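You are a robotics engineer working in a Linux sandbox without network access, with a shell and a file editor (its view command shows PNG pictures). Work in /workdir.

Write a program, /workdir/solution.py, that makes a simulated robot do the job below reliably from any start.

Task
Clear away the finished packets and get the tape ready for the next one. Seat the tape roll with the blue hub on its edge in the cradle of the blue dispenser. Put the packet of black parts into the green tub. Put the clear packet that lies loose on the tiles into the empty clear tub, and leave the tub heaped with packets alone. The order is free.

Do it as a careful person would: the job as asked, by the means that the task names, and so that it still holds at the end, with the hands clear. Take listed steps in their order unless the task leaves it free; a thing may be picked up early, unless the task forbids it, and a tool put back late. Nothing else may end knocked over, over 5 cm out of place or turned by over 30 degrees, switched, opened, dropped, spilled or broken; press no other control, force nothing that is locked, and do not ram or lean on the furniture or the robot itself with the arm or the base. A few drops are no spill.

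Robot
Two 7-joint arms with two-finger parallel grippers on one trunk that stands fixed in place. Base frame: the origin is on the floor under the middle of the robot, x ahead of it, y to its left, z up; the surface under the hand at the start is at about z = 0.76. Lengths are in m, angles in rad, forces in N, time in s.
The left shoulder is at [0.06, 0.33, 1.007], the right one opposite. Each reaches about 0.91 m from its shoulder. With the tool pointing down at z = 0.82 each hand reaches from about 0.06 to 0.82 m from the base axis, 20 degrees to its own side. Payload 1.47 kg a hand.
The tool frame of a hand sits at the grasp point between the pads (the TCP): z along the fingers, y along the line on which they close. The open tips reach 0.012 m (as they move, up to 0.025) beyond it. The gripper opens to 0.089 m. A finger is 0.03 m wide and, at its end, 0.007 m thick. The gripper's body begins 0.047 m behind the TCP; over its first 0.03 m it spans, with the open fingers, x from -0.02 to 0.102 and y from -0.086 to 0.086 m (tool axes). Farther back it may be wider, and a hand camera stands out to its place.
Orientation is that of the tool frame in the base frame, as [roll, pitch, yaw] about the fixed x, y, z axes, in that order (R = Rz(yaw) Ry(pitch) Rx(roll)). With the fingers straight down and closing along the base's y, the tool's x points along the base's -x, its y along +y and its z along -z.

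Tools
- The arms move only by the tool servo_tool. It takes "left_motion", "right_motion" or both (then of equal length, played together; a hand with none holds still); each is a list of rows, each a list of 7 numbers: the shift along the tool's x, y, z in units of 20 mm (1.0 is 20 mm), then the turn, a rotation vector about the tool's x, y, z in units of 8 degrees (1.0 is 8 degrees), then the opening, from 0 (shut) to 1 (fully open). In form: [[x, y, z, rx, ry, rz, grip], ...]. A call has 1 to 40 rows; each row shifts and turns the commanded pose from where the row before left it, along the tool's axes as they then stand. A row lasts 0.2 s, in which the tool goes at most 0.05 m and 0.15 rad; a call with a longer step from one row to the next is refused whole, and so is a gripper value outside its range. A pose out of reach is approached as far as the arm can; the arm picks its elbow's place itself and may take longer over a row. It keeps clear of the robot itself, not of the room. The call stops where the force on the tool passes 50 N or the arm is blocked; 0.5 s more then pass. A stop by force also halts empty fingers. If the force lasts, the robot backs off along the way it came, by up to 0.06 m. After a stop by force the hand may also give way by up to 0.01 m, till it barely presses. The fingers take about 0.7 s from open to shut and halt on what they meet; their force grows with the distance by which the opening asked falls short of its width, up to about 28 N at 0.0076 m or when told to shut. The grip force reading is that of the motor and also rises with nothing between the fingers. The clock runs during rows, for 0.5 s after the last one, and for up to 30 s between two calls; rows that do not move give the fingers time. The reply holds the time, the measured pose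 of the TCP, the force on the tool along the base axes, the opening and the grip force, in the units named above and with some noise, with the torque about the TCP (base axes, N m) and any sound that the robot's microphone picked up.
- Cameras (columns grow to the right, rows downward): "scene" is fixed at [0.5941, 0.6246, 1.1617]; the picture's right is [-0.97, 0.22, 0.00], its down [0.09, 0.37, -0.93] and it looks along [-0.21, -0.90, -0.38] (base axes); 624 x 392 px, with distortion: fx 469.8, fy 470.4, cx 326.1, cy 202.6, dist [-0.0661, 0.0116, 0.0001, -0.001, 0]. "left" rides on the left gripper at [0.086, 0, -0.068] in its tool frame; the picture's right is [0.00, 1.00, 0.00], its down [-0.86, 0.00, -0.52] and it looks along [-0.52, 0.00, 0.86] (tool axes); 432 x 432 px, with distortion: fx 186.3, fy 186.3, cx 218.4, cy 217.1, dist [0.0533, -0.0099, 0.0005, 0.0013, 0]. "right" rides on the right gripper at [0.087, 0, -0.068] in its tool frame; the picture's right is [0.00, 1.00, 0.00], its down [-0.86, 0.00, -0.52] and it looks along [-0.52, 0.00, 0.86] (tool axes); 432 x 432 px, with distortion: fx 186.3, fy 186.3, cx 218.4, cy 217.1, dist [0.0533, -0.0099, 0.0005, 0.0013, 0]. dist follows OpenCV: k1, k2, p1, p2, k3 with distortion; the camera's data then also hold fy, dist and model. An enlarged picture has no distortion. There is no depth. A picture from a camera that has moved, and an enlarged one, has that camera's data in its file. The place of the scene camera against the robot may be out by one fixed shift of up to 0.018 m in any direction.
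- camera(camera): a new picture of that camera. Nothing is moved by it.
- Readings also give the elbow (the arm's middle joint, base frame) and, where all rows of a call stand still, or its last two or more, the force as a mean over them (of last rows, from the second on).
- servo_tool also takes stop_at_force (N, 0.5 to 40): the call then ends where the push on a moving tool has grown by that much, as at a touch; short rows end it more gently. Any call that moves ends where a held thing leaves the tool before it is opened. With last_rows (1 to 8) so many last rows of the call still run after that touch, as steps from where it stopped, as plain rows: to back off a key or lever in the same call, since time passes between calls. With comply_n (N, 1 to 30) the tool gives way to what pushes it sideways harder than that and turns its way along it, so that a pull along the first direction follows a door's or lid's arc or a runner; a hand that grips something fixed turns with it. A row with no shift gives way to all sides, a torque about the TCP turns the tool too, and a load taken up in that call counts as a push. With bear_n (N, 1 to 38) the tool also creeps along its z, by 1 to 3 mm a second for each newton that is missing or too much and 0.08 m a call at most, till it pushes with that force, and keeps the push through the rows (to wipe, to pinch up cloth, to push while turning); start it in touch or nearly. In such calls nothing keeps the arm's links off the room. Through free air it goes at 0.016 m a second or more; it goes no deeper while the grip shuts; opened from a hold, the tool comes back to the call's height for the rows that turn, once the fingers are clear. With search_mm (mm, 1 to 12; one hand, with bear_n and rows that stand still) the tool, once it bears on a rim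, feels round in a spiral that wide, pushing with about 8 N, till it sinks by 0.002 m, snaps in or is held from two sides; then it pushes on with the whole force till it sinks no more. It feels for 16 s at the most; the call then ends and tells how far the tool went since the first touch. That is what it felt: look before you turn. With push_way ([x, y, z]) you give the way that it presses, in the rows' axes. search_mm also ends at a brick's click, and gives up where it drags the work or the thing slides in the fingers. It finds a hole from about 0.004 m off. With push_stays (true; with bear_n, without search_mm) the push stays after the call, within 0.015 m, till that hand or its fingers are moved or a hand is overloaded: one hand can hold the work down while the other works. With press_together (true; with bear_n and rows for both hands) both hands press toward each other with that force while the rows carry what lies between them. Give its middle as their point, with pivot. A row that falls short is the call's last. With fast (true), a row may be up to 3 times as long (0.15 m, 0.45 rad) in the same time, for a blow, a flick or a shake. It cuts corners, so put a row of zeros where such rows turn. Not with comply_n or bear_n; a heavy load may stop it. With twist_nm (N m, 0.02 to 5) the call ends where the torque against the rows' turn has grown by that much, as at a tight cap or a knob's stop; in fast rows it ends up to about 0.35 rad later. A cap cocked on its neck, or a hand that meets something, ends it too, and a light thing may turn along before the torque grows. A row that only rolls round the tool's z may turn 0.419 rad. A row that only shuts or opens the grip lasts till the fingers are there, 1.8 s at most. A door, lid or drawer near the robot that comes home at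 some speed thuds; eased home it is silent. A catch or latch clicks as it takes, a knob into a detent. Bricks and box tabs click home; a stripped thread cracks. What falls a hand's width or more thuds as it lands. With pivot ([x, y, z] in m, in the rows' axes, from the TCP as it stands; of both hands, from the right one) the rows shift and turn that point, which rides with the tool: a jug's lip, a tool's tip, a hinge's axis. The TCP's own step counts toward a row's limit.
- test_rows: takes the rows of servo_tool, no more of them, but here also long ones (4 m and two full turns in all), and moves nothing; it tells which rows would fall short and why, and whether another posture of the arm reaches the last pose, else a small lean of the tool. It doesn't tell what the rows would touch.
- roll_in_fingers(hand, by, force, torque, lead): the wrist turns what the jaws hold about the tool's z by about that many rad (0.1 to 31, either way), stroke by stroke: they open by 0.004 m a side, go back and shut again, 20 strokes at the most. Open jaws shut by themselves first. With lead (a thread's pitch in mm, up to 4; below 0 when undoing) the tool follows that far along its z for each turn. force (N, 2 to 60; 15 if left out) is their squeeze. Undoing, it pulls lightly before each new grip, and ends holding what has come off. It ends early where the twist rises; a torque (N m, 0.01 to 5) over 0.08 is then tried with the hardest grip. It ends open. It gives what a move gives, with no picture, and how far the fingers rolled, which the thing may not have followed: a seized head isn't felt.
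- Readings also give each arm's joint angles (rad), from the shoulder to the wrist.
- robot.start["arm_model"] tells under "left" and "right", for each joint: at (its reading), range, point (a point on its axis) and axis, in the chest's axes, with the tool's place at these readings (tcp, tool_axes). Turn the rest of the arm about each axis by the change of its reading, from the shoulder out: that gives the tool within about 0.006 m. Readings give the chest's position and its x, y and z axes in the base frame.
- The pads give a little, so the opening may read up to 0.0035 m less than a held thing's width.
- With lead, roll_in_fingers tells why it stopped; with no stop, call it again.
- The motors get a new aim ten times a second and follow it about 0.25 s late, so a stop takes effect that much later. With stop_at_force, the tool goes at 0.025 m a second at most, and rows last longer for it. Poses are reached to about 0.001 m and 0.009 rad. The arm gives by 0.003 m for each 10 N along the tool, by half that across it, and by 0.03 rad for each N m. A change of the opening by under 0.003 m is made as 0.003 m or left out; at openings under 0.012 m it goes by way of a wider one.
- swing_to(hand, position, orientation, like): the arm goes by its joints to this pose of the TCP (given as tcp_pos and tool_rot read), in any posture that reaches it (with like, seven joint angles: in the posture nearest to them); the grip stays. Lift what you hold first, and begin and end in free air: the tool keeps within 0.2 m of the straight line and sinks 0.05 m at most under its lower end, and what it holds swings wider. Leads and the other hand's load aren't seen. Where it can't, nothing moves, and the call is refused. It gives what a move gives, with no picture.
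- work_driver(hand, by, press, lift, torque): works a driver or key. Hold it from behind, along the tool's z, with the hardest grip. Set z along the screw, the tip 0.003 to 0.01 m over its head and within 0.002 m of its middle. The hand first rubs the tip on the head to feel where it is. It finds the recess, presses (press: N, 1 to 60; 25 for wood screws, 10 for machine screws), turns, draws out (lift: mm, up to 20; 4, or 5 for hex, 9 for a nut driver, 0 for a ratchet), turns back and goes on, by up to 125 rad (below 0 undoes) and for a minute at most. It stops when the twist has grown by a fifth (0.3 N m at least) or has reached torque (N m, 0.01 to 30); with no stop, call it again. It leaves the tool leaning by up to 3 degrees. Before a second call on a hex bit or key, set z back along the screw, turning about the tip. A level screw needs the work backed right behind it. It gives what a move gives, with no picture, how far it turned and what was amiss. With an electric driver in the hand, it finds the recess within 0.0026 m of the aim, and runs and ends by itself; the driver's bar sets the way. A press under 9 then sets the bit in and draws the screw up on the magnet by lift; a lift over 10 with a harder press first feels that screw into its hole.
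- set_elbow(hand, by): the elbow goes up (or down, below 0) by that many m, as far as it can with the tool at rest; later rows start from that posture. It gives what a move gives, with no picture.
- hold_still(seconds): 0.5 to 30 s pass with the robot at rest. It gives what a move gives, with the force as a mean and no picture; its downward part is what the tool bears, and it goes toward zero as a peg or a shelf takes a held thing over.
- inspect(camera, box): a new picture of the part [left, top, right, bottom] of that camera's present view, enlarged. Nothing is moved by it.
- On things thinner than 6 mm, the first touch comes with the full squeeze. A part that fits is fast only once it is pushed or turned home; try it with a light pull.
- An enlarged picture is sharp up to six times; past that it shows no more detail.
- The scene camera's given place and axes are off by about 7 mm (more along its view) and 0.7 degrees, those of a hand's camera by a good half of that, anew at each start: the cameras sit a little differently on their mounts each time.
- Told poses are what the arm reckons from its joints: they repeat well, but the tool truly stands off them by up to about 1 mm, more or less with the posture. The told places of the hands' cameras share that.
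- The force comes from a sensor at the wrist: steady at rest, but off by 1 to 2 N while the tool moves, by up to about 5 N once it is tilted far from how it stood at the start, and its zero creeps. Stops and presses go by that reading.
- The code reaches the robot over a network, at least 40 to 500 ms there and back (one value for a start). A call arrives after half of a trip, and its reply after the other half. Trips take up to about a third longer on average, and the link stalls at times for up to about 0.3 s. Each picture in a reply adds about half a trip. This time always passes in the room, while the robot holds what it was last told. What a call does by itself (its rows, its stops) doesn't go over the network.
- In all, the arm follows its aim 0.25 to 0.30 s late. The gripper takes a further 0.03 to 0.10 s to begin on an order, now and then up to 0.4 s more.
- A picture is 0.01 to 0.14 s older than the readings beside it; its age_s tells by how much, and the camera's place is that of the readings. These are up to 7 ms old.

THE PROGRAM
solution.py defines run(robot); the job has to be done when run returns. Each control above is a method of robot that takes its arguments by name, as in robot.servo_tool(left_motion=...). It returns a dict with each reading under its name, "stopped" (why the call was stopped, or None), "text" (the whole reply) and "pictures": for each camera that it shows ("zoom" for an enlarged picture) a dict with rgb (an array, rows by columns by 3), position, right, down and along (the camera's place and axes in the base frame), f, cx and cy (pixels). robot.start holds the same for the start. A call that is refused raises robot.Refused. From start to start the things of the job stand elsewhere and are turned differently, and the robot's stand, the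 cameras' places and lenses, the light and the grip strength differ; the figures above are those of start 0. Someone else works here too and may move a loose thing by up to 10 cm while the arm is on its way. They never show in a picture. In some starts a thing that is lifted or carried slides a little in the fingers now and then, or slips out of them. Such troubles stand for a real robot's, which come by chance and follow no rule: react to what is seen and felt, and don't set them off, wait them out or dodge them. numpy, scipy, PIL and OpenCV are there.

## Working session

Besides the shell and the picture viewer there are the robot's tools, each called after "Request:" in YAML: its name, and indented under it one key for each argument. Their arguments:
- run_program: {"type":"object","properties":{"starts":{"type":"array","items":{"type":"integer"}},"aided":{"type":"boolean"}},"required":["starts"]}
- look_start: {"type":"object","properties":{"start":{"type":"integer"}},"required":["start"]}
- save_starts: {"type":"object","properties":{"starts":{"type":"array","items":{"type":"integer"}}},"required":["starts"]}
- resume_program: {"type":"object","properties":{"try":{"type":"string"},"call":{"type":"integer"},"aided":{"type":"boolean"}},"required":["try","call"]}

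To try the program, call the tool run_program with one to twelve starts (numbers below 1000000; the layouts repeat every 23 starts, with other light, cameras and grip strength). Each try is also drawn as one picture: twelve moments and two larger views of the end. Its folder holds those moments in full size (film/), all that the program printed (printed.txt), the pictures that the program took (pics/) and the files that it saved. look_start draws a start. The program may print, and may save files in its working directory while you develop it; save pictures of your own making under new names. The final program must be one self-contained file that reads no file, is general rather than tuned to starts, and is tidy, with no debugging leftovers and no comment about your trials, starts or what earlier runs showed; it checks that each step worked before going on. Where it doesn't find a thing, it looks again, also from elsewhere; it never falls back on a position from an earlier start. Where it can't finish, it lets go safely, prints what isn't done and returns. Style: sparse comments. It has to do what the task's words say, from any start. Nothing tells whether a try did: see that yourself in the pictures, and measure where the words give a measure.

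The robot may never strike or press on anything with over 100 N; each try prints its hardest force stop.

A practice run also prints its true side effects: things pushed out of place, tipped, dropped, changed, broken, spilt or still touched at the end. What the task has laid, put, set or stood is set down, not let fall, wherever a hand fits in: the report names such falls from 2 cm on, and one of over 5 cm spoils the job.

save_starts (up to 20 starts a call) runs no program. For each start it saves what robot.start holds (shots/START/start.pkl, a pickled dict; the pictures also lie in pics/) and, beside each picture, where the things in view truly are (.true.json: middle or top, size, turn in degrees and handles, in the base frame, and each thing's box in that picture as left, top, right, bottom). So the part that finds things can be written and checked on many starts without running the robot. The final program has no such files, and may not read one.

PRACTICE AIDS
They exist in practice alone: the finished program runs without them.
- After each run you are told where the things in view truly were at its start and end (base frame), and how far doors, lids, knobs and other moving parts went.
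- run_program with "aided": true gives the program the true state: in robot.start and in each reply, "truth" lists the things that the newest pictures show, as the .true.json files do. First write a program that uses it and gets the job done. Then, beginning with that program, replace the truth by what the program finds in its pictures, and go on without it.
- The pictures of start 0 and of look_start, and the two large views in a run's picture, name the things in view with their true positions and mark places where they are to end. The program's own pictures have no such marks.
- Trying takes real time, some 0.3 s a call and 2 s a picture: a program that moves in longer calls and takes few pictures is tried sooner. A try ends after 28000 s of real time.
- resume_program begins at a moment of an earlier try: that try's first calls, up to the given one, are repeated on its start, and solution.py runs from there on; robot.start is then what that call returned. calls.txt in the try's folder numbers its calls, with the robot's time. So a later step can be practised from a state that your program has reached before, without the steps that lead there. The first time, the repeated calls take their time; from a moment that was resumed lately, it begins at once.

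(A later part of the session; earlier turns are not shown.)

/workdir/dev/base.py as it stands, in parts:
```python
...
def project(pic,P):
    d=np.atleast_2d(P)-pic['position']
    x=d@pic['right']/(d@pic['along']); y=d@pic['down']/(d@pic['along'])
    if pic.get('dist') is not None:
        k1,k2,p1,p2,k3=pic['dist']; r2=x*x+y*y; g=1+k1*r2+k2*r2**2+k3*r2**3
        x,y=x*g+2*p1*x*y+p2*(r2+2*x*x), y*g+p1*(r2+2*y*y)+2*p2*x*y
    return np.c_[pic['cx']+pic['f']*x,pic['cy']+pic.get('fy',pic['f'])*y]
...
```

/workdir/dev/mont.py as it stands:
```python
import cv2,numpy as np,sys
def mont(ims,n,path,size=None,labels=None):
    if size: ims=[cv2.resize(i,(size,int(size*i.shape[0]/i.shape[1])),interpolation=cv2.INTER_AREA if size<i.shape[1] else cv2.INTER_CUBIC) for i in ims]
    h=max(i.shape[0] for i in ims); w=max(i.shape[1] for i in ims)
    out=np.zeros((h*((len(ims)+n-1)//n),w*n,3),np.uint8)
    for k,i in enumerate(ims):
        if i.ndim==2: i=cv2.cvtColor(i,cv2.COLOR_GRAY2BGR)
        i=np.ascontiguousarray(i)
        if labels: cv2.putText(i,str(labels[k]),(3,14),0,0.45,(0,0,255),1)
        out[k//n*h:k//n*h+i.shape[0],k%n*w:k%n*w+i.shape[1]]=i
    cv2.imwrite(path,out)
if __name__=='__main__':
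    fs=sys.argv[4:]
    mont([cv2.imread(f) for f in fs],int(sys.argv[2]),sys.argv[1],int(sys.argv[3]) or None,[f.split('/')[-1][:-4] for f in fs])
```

View /tmp/a.png

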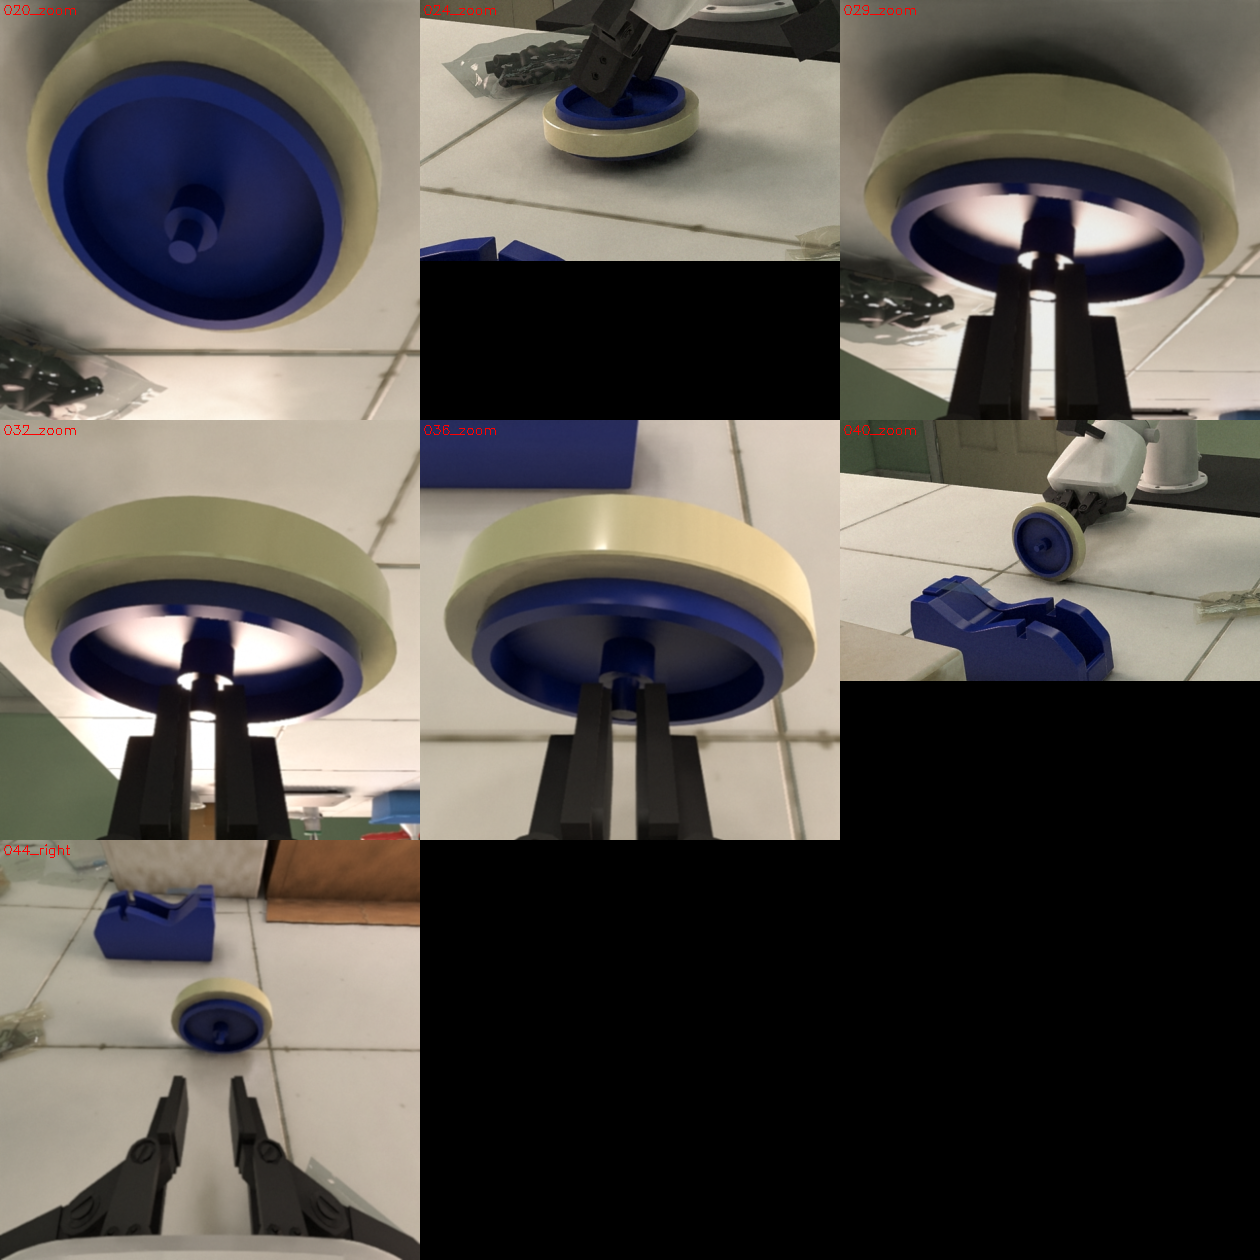

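```bash
cd /workdir; cat > dev/rect.py <<'EOF'
import sys; sys.path.insert(0,'/workdir/dev')
from base import *
from mont import mont
Z=pickle.load(open('runs/004_start2/z.pkl','rb'))
def rect(pic,o,a,b,ra,rb,res=0.00025,gain=1.8):
    A,B=np.meshgrid(np.arange(*ra,res),np.arange(rb[1],rb[0],-res))
    P=np.array(o)+A.reshape(-1,1)*a+B.reshape(-1,1)*b
    uv=project(pic,P).astype(np.float32).reshape(*A.shape,2)
    im=cv2.remap(pic['rgb'][...,::-1],uv[...,0],uv[...,1],cv2.INTER_CUBIC)
    im=(255*(im/255.)**(1/gain)).astype(np.uint8).copy()
    for t in np.arange(-0.2,0.2,0.01):
        x=int(round((t-ra[0])/res)); y=int(round((rb[1]-t)/res))
        c=(0,0,255) if abs(t)<1e-6 else (0,255,255)
        im[::4,x:x+1]=c if 0<=x<im.shape[1] else im[::4,x:x+1]
        if 0<=y<im.shape[0]: im[y,::4]=c
    return im
Y=np.array([0,1,0]);U=np.array([0,0,1]);X=np.array([1,0,0])
ims=[rect(Z[1],[0.652,-0.17,0.76],Y,U,(-0.125,0.065),(-0.01,0.09)),rect(Z[-1],[0.708,-0.17,0.76],Y,U,(-0.125,0.065),(-0.01,0.09)),
 rect(Z[9],[0.68,-0.17,0.825],Y,X,(-0.125,0.065),(-0.05,0.05)),rect(Z[13],[0.68,-0.17,0.834],Y,X,(-0.125,0.065),(-0.05,0.05))]
mont(ims,2,'/tmp/a.png')
EOF
python3 dev/rect.py
```

```text
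(no output)
```

View /tmp/a.png

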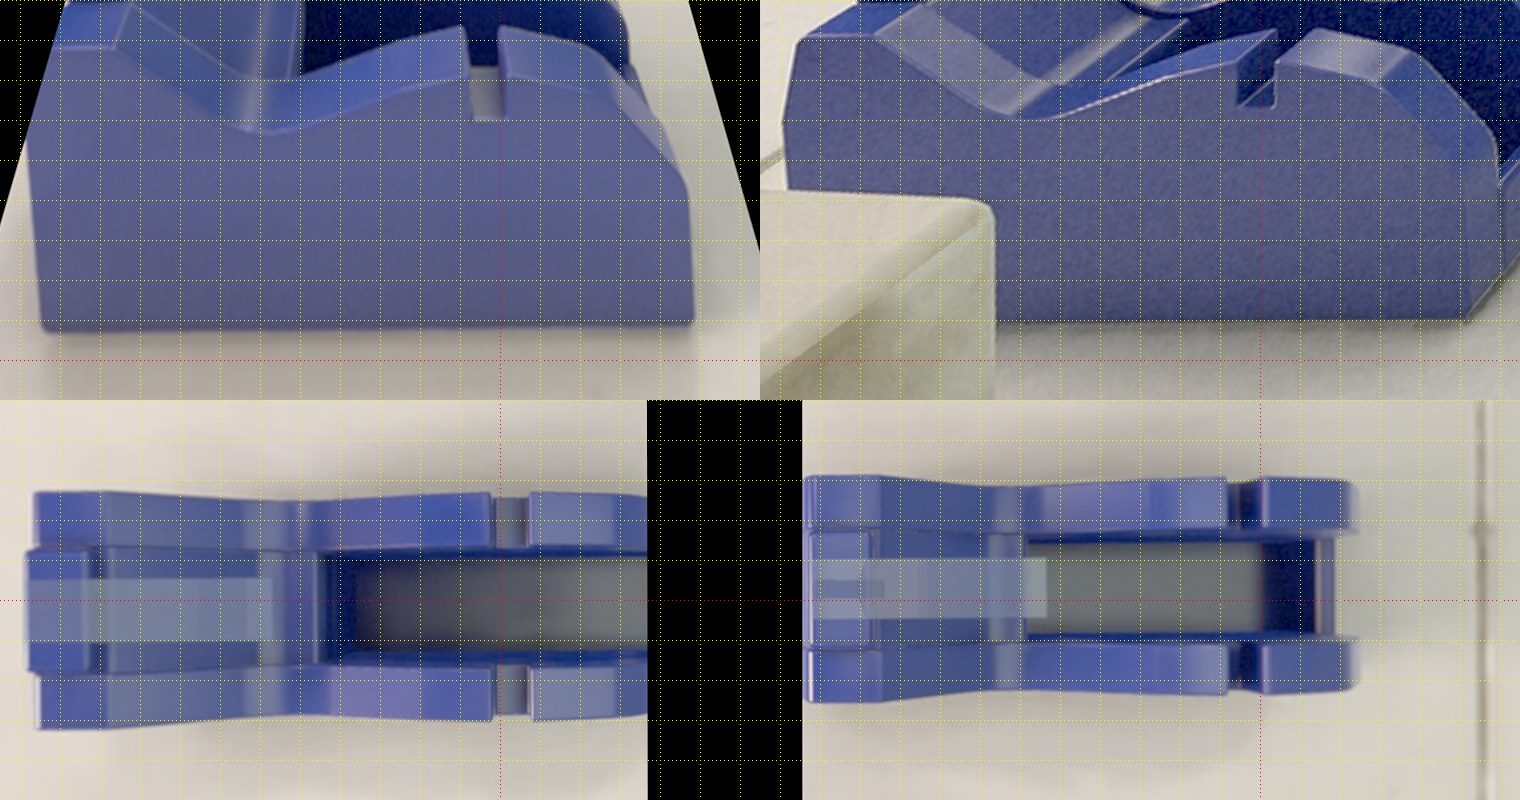

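```bash
cd /workdir; cat > dev/p1_head.py <<'EOF'
"""Clears two packets into their tubs and seats a tape roll in its dispenser."""
from collections import namedtuple
from itertools import product

import cv2
import numpy as np
from scipy.spatial.transform import Rotation

TABLE = 0.76
UP = np.array([0.0, 0.0, 1.0])
SHOULDER = {"left": np.array([0.06, 0.33, 1.007]), "right": np.array([0.06, -0.33, 1.007])}
SIGN = {"left": 1, "right": -1}
OPEN = 0.089
CARRY = 0.915

ROLL_RADIUS, HUB_RADIUS, HUB_HALF, AXLE_HALF = 0.046, 0.039, 0.0135, 0.021
SEAT = TABLE + 0.058
AXLE_IN_HAND = np.array([0.008, 0.0, 0.045])

# Length along the thing's heading, width, height.
SIZE = {
    "black packet": (0.132, 0.078, 0.030),
    "clear packet": (0.128, 0.062, 0.020),
    "green tub": (0.150, 0.150, 0.055),
    "clear tub": (0.162, 0.116, 0.030),
    "dispenser": (0.170, 0.056, 0.076),
}
TUB_FOR = {"black packet": "green tub", "clear packet": "clear tub"}


class Setback(Exception):
    """A step did not work out and has to be taken up anew."""


def unit(v):
    return np.asarray(v, float) / np.linalg.norm(v)


def heading(yaw):
    return np.array([np.cos(yaw), np.sin(yaw), 0.0])


def bearing(v):
    return np.arctan2(v[1], v[0])


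def turn(rotvec):
    return cv2.Rodrigues(np.asarray(rotvec, float))[0]


def wrap(angle, period):
    return (angle + period / 2) % period - period / 2


def at_height(p, z):
    return np.array([p[0], p[1], z])


def apart(a, b):
    return np.hypot(a[0] - b[0], a[1] - b[1])


class Pose(namedtuple("Pose", "p yaw lean", defaults=[np.zeros(2)])):
    """A tool pose: yaw is where the camera looks, lean where the fingers point off the vertical."""

    @property
    def R(self):
        return turn([self.lean[1], -self.lean[0], 0]) @ turn(self.yaw * UP) @ np.diag([-1.0, 1, -1])

    def shifted(self, by):
        return self._replace(p=self.p + by)

    def at(self, z):
        return self._replace(p=at_height(self.p, z))

    def placing(self, tool_point, where):
        return self._replace(p=where - self.R @ tool_point)


class Place(namedtuple("Place", "p R")):
    """Where a thing is. Its y axis is the roll's axle; the dispenser's origin is under its notches."""

    @classmethod
    def upright(cls, p, yaw, z=TABLE):
        return cls(at_height(p, z), turn(yaw * UP))

    @property
    def yaw(self):
        return bearing(self.R[:, 1]) - np.pi / 2

    def world(self, points):
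        return self.p + np.asarray(points) @ self.R.T

    def local(self, points):
        return (points - self.p) @ self.R

    def nudged(self, step):
        return Place(self.world(step[:3]), self.R @ turn(step[3:6]))


def standing(roll):
    return abs(roll.R[2, 1]) < 0.5
EOF
cat > dev/p4_arm.py <<'EOF'


# ---------------------------------------------------------------- reach and clearance

def fingertip(width):
    """How far the tips reach beyond the TCP; the fingers swing forward as they shut."""
    return np.sqrt(0.055 ** 2 - (width / 2 - 0.009) ** 2) - 0.030


def stretch(side, pose):
    """Distance from the shoulder to the wrist; the arm is straight at 0.649."""
    z = pose.R[:, 2]
    to_flange = pose.p - 0.247 * z - SHOULDER[side]
    along = to_flange @ z
    return np.hypot(along, np.linalg.norm(to_flange - along * z) - 0.076)


def outward(side, p):
    return heading(bearing(p - SHOULDER[side]))


def within_reach(side, pose):
    while stretch(side, pose) > 0.63 and apart(pose.p, SHOULDER[side]) > 0.3:
        pose = pose.shifted(-0.005 * outward(side, pose.p))
    return pose


def easy_yaw(side, p):
    """The yaw at which the last joint is in the middle of its range."""
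    return bearing(p - SHOULDER[side]) + SIGN[side] * (np.pi - 0.15)


def yaws_like(side, p, yaw, period):
    middle = easy_yaw(side, p)
    options = middle + wrap(yaw - middle, period) + period * np.arange(-4, 5)
    return options[abs(options - middle) < 2.6]


def hand_points(width):
    half = [(0.015, width / 2, fingertip(width)), (0.015, width / 2 + 0.007, fingertip(width)),
            (0.015, width / 2 + 0.014, 0.0), (0.015, width / 2 + 0.024, -0.025),
            (0.02, width / 2 + 0.042, -0.047), (0.038, 0.06, -0.075), (0.056, 0.015, -0.075)]
    points = [(sx * x, sy * y, z) for x, y, z in half for sx, sy in product((-1, 1), repeat=2)]
    return np.array(points + [(x, y, -0.047) for x in (0.07, 0.102) for y in (-0.02, 0.02)])


def gap_to(name, place, points):
    q = place.local(np.atleast_2d(points))
    if name == "roll":
        out = np.c_[np.hypot(q[:, 0], q[:, 2]) - ROLL_RADIUS, abs(q[:, 1]) - AXLE_HALF]
    else:
        length, width, height = SIZE[name]
        middle = -0.033 if name == "dispenser" else 0.0
        out = np.c_[abs(q[:, 0] - middle) - length / 2, abs(q[:, 1]) - width / 2, q[:, 2] - height]
    return (np.linalg.norm(np.maximum(out, 0), axis=1) + np.minimum(out.max(1), 0)).min()


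def clearance(pose, width, obstacles):
    points = pose.p + hand_points(width) @ pose.R.T
    gaps = [gap_to(name, place, points) for name, place in obstacles.items()]
    gaps += [np.hypot(*(points - s)[:, :2].T).min() - 0.11 for s in SHOULDER.values()]
    return min(gaps)


def awkwardness(side, pose, width, obstacles, lift=0.0):
    """Cost of working at a pose; 10 or more rules it out."""
    reach = max(stretch(side, pose), stretch(side, pose.shifted(lift * UP)))
    gap = clearance(pose, width, obstacles)
    camera = pose.p + 0.1 * pose.R[:, 0]
    return (10 * (reach > 0.641 or gap < 0.002) + 60 * max(0, reach - 0.625) + 150 * max(0, 0.025 - gap)
            + 15 * max(0, camera[0] - 0.78) + 1.5 * max(0, abs(pose.yaw - easy_yaw(side, pose.p)) - 2.0))


# ---------------------------------------------------------------- arms

class Arm:
    def __init__(self, robot, side):
        self.robot, self.side = robot, side
        self.mount = np.zeros(6)
        self.opening = OPEN
        self.read(robot.start)

    def read(self, reply):
        side = self.side
        R = Rotation.from_euler("xyz", reply[f"{side}_tool_rot"]).as_matrix()
        lean = R[:2, 2] / np.sinc(np.arccos(np.clip(-R[2, 2], -1, 1)) / np.pi)
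        yaw = bearing(-turn([-lean[1], lean[0], 0]) @ R[:, 0])
        wound = SIGN[side] * (reply[f"{side}_joint angles"][6] + np.pi - 0.5)
        self.pose = Pose(np.array(reply[f"{side}_tcp_pos"]), wound + wrap(yaw - wound, 2 * np.pi), lean)
        self.width = reply[f"{side}_width"]

    def rows(self, waypoints, step):
        rows, start = [], self.pose
        for goal in waypoints:
            angle = abs(goal.yaw - start.yaw) + np.linalg.norm(goal.lean - start.lean)
            count = int(max(np.linalg.norm(goal.p - start.p) / step, angle / 0.14)) + 1
            poses = [Pose(*(a + (b - a) * k / count for a, b in zip(start, goal))) for k in range(count + 1)]
            for a, b in zip(poses, poses[1:]):
                spin = Rotation.from_matrix(a.R.T @ b.R).as_rotvec() / np.radians(8)
                rows.append([*((b.p - a.p) @ a.R / 0.02).tolist(), *spin.tolist(), self.opening / OPEN])
            start = goal
        return rows

    def send(self, rows, **options):
        for first in range(0, len(rows), 40):
            reply = self.robot.servo_tool(**{f"{self.side}_motion": rows[first:first + 40]}, **options)
            self.read(reply)
            if reply["stopped"]:
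                return reply["stopped"]
        return None

    def move(self, *waypoints, step=0.04):
        stopped = self.send(self.rows(waypoints, step))
        if stopped:
            raise Setback(stopped)

    def feel(self, goal, force, step=0.003):
        """Goes toward the goal and ends at the first touch."""
        stopped = self.send(self.rows([goal], step), stop_at_force=force)
        if stopped and "left the tool" in stopped:
            raise Setback(stopped)

    def settle(self, goal, tolerance=0.002):
        for _ in range(3):
            if np.linalg.norm(self.pose.p - goal.p) + 0.08 * abs(self.pose.R - goal.R).max() < tolerance:
                return
            self.move(goal, step=0.02)
        if np.linalg.norm(self.pose.p - goal.p) > 0.004 or abs(self.pose.R - goal.R).max() > 0.04:
            raise Setback(f"the {self.side} hand falls short of its goal")

    def travel(self, goal, height=CARRY, step=0.04):
        """Goes over the things on the table, rising first and sinking last."""
        route = []
        if self.pose.p[2] < height - 0.004:
            route.append(within_reach(self.side, self.pose.at(height)))
        if goal.p[2] < height - 0.004:
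            route.append(within_reach(self.side, goal.at(height)))
        self.move(*route, goal, step=step)

    def jaws(self, opening):
        self.opening = float(np.clip(opening, 0, OPEN))
        self.send([[0, 0, 0, 0, 0, 0, self.opening / OPEN]] * 3)

    def park(self):
        p = np.array([0.33, SIGN[self.side] * 0.52, 1.08])
        if np.linalg.norm(self.pose.p - p) > 0.03:
            self.travel(Pose(p, np.clip(self.pose.yaw, *(easy_yaw(self.side, p) + [-2.4, 2.4]))))

    def look(self, at=None, radius=None):
        """A picture from the hand's camera, enlarged about a point if one is given."""
        if at is None:
            picture = self.robot.camera(camera=self.side)["pictures"][self.side]
        else:
            lens = View(self.robot.start["pictures"][self.side], start_pose(self.robot, self.side), self)
            lens.tool = Place(self.pose.p, self.pose.R)
            half = np.clip(radius * lens.f / max(lens.in_camera(at)[0, 2], 0.05), 36, 215)
            u, v = np.clip(lens.project(at)[0], half, lens.size - half)
            box = [int(u - half), int(v - half), int(u + half), int(v + half)]
            picture = self.robot.inspect(camera=self.side, box=box)["pictures"]["zoom"]
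        return View(picture, Place(self.pose.p, self.pose.R), self)


def start_pose(robot, side):
    R = Rotation.from_euler("xyz", robot.start[f"{side}_tool_rot"]).as_matrix()
    return Place(np.array(robot.start[f"{side}_tcp_pos"]), R)
EOF
cat > dev/p2_view.py <<'EOF'


# ---------------------------------------------------------------- pictures

class View:
    """A picture from a hand's camera, seen through that arm's present estimate of the camera's mount."""

    def __init__(self, picture, tool, arm):
        self.rgb = np.asarray(picture["rgb"], np.float32)
        self.size = np.array(self.rgb.shape[1::-1])
        self.f, self.centre = picture["f"], np.array([picture["cx"], picture["cy"]])
        self.dist = picture.get("dist")
        axes = np.array([picture["right"], picture["down"], picture["along"]]).T
        self.lens = Place(tool.local(np.array(picture["position"])), tool.R.T @ axes)
        self.tool, self.arm, self.width = tool, arm, arm.width

    @property
    def camera(self):
        lens = self.lens.nudged(self.arm.mount)
        return Place(self.tool.world(lens.p), self.tool.R @ lens.R)

    def in_camera(self, points):
        return self.camera.local(np.atleast_2d(points))

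    def project(self, points):
        q = self.in_camera(points)
        xy = np.clip(q[:, :2] / np.maximum(q[:, 2:], 1e-3), -20, 20)
        if self.dist is not None:
            k1, k2, p1, p2 = self.dist[:4]
            r2 = np.minimum((xy ** 2).sum(1, keepdims=True), 3.0)
            xy = xy * (1 + k1 * r2 + k2 * r2 ** 2 + 2 * (xy @ [p2, p1])[:, None]) + r2 * [p2, p1]
        return self.centre + self.f * xy
EOF
cat > dev/collect.py <<'EOF'


import pickle
NAMES={'sleeve packet':('black packet',np.pi/2),'clear tab packet':('clear packet',0),'green tub':('green tub',0),'clear five-packet tub':('clear tub',np.pi/2)}
def true_places(truth):
    out={}
    for t in truth:
        if t['name'] in NAMES:
            n,off=NAMES[t['name']]
            if 'yaw' in t: yaw=np.radians(t['yaw'])+off
            else:
                c=np.array([v for k,v in t.items() if 'corner' in k][0])[:,:2]; c=c-c.mean(0); yaw=bearing(np.linalg.svd(c)[2][0])
            out[n]=Place.upright(t['centre'],yaw)
        elif t['name']=='tape dispenser cradle':
            yaw=np.radians(t['yaw'])+np.pi; out['dispenser']=Place.upright(np.array(t['top'])+0.001*heading(yaw),yaw)
        elif t['name']=='tape roll':
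            out['roll']=Place.upright(t['centre'],np.radians(t['yaw']),t['centre'][2])
    return out
class Logger:
    def __init__(s,robot): s.r=robot; s.start=robot.start; s.Refused=robot.Refused; s.log=[]; s.tag=''; s.last=robot.start; s.T=true_places(robot.start.get('truth',[]))
    def __getattr__(s,name):
        def call(**kw):
            rep=getattr(s.r,name)(**kw)
            if 'time_s' in rep: s.last=rep
            if rep.get('truth'):
                new=true_places(rep['truth'])
                for n in new:
                    if n in s.T and apart(new[n].p,s.T[n].p)>0.012 and not s.tag.startswith(('held','in ')): print('MOVED',n,s.T[n].p,new[n].p,'at',s.tag)
                s.T.update(new)
            if name in('camera','inspect'):
                side=kw['camera']; pic=list(rep['pictures'].values())[0]
                s.log.append(dict(tag=s.tag,side=side,pic=pic,tcp=s.last[side+'_tcp_pos'],rot=s.last[side+'_tool_rot'],width=s.last[side+'_width'],truth=rep.get('truth'),t=s.last['time_s']))
            return rep
        return call
def run(robot):
    robot=Logger(robot)
    try: collect(robot)
    except Setback as e: print('SETBACK',robot.tag,e)
    finally: pickle.dump(robot.log,open('log.pkl','wb'))
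def collect(robot):
    rng=np.random.default_rng(); T=robot.T
    arms={s:Arm(robot,s) for s in('left','right')}; R=arms['right']; L=arms['left']
    robot.tag='survey'
    L.travel(Pose(np.array([0.5,0.17,1.08]),0.3)); R.travel(Pose(np.array([0.5,-0.27,1.08]),-0.3)); L.look(); R.look()
    L.park(); robot.tag='dispenser'
    d=T['dispenser']; mid=d.world([-0.033,0,0.04])+rng.normal(0,0.003,3)
    for yaw in (-0.4,-1.571,-3.0,-4.712):
        R.travel(within_reach('right',Pose(at_height(mid+0.03*heading(yaw),0.96),yaw))); R.look(mid,0.115)
    def obst(*skip): return {n:p for n,p in T.items() if n not in skip}
    def best(side,p,yaw,period,z,width,obstacles,lift):
        opts=[Pose(at_height(p,z),y,l*outward(side,p)[:2]) for y in yaws_like(side,p,yaw,period) for l in np.arange(0,0.6,0.06)]
        cost=[awkwardness(side,o,width,obstacles,lift)+4*np.linalg.norm(o.lean)+0.05*abs(o.yaw-arms[side].pose.yaw) for o in opts]
        return min(cost),opts[int(np.argmin(cost))]
    for name,tub in TUB_FOR.items():
        per=np.pi/2 if tub=='green tub' else np.pi
        plan=lambda s:(best(s,T[name].p,T[name].yaw,np.pi,0.787,OPEN,obst(name),0.06),best(s,T[tub].p,T[tub].yaw,per,0.792,0.03,obst(name,tub),0.06))
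        side=min(arms,key=lambda s:sum(c for c,_ in plan(s))+0.3*(s=='left')); A=arms[side]
        arms['left' if side=='right' else 'right'].park()
        (c1,g),(c2,_)=plan(side); print(name,side,round(c1,2),round(c2,2),'gap',round(clearance(g,OPEN,obst(name)),3))
        A.opening=OPEN
        for k in range(3):
            g=plan(side)[0][1]
            robot.tag='over '+name; A.travel(within_reach(side,Pose(at_height(g.p,0.95),g.yaw))); A.look(); A.look(T[name].p,0.11)
            if apart(T[name].p,g.p)>0.01: continue
            robot.tag='low '+name; A.travel(g.at(0.85)); A.look()
            if apart(T[name].p,g.p)<0.01: break
        low=min((hand_points(w)[:8]@g.R.T)[:,2].min() for w in(OPEN,0.06,0.03,0))
        A.feel(g.at(TABLE+0.0015-low),5,0.01); robot.tag='at '+name; A.look(); A.jaws(0); print(' w',A.width)
        robot.tag='held '+name
        try:
            for k in range(3):
                g=plan(side)[1][1]
                A.travel(within_reach(side,g.at(CARRY)),step=0.03); A.look(); A.travel(g.at(0.86)); A.look()
                if apart(T[tub].p,g.p)<0.01: break
                print('TUB MOVED')
            A.move(g.at(0.83)); A.feel(g.at(0.78),2.5); print(' down',A.pose.p[2]); A.jaws(A.width+0.025)
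        except Setback as e: print('SETBACK',name,e,A.pose.p)
        A.move(A.pose.at(max(0.86,A.pose.p[2]))); A.opening=OPEN
        robot.tag='in '+tub; A.travel(within_reach(side,Pose(at_height(A.pose.p+0.03*heading(A.pose.yaw),0.95),A.pose.yaw))); A.look(); A.look(T[tub].p,0.12)
    L.park(); A=R; A.opening=0.066
    for k in range(3):
        r=T['roll']; c,g=best('right',r.p,r.yaw,np.pi,0.85,0.066,obst('roll'),0.08); g=g._replace(lean=np.zeros(2)).placing(AXLE_IN_HAND,r.p)
        robot.tag='over roll'; A.travel(within_reach('right',g.at(0.98)),0.93); A.look(); A.look(T['roll'].p,0.08)
        robot.tag='low roll'; A.travel(g.at(0.91)); A.look(T['roll'].p,0.06)
        if apart(T['roll'].p,r.p)<0.003: break
    A.move(g); robot.tag='at roll'; A.look(r.p,0.06); A.jaws(0); print('roll',round(c,2),'w',A.width)
    robot.tag='held roll'
    def axle(): return A.pose.p+A.pose.R@AXLE_IN_HAND
    try:
        A.move(A.pose.shifted(0.08*UP),step=0.02); A.look(axle(),0.06)
        d=T['dispenser']
        opts=[Pose(0,y,l*heading(d.yaw)[:2]).placing(AXLE_IN_HAND,at_height(d.p,0.885)) for y in yaws_like('right',d.p,d.yaw,np.pi) for l in np.arange(-0.36,0.37,0.06)]
        g=min(opts,key=lambda o:awkwardness('right',o,0.04,{})+3*np.linalg.norm(o.lean)+0.1*abs(o.yaw-A.pose.yaw))
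        A.travel(g.shifted([-0.075,0,0]),step=0.03); A.look(axle(),0.06); A.look()
        rel=(T['roll'].p-A.pose.p)@A.pose.R; print(' rel',rel.round(4),'yaw',round(g.yaw,2),g.lean.round(2))
        d=T['dispenser']; g=g.placing(rel,at_height(d.p,0.885)); A.move(g); A.settle(g,0.001); A.look(axle(),0.06)
        A.feel(g.shifted(-0.075*UP),4); z=(A.pose.p+A.pose.R@rel)[2]; print(' axle z',round(z,4)); A.jaws(0.045); A.move(A.pose.shifted(0.05*UP))
    except Setback as e:
        print('SETBACK roll',e,A.pose.p); robot.hold_still(seconds=3); A.look()
    robot.tag='in dispenser'; A.opening=OPEN
    for yaw,back in((A.pose.yaw,0.03),(-0.5,-0.03)):
        A.travel(within_reach('right',Pose(at_height(T['roll'].p+back*heading(yaw),0.96),yaw)),0.93); A.look(T['roll'].p,0.09)
    print(' roll end',T['roll'].p)
    robot.tag='in survey'; R.travel(Pose(np.array([0.5,-0.27,1.08]),-0.3)); L.travel(Pose(np.array([0.5,0.17,1.08]),0.3)); L.look(); R.look()
EOF
cat dev/p1_head.py dev/p2_view.py dev/p4_arm.py dev/collect.py > solution.py
```

```text
(no output)
```

Request:
run_program:
  starts: [3]
  aided: true

```text
start 3: the program ran to its end; ended at 131 s after 74 calls; force stops 0; side effects: none; picture: runs/009_start3/film.png
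truly, at the start (base frame, m): tape roll middle [0.642, -0.273, 0.806], turned -94.0 degrees; tape dispenser cradle top [0.73, -0.12, 0.772], turned -90.0 degrees; sleeve packet middle [0.381, -0.049, 0.774], turned 138.0 degrees; green tub middle [0.459, 0.193, 0.787], turned 17.0 degrees; clear tab packet middle [0.605, 0.009, 0.769], turned -76.0 degrees; clear five-packet tub middle [0.658, 0.225, 0.775], turned -90.0 degrees; tape strip middle [0.73, -0.202, 0.836], turned -90.0 degrees; blue tape dispenser middle [0.73, -0.152, 0.798], turned -90.0 degrees
truly, at the end (base frame, m): tape roll middle [0.757, -0.28, 0.781], turned 106.0 degrees; tape dispenser cradle top [0.73, -0.12, 0.772], turned -90.0 degrees; sleeve packet middle [0.459, 0.197, 0.778]; green tub middle [0.459, 0.193, 0.787], turned 17.0 degrees; clear tab packet middle [0.66, 0.221, 0.772]; clear five-packet tub middle [0.659, 0.225, 0.775], turned -90.0 degrees; tape strip middle [0.73, -0.202, 0.836], turned -90.0 degrees; blue tape dispenser middle [0.73, -0.152, 0.798], turned -90.0 degrees; brown tab packet middle [0.787, 0.215, 0.795], turned -83.0 degrees; brown tab packet middle [0.795, 0.223, 0.77], turned 91.0 degrees; brown tab packet middle [0.806, 0.222, 0.782], turned -87.0 degrees
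truly, parts that move: carton flap turns from 0 (shut) to 80 (open) degrees: -0.1 at the start, -0.1 to -0.1 on the way, -0.1 at the end
black packet right 0.12 0.09 gap 0.067
 w 0.0065
 down 0.7941
clear packet left 0.03 0.1 gap 0.053
 w 0.004
 down 0.7926
roll 0.06 w 0.0253
SETBACK roll stopped in row 1 (right hand): the held thing left the tool; the commanded pose is now the measured one [ 0.6419 -0.274   0.9314]
 roll end [ 0.757 -0.28   0.781]
```

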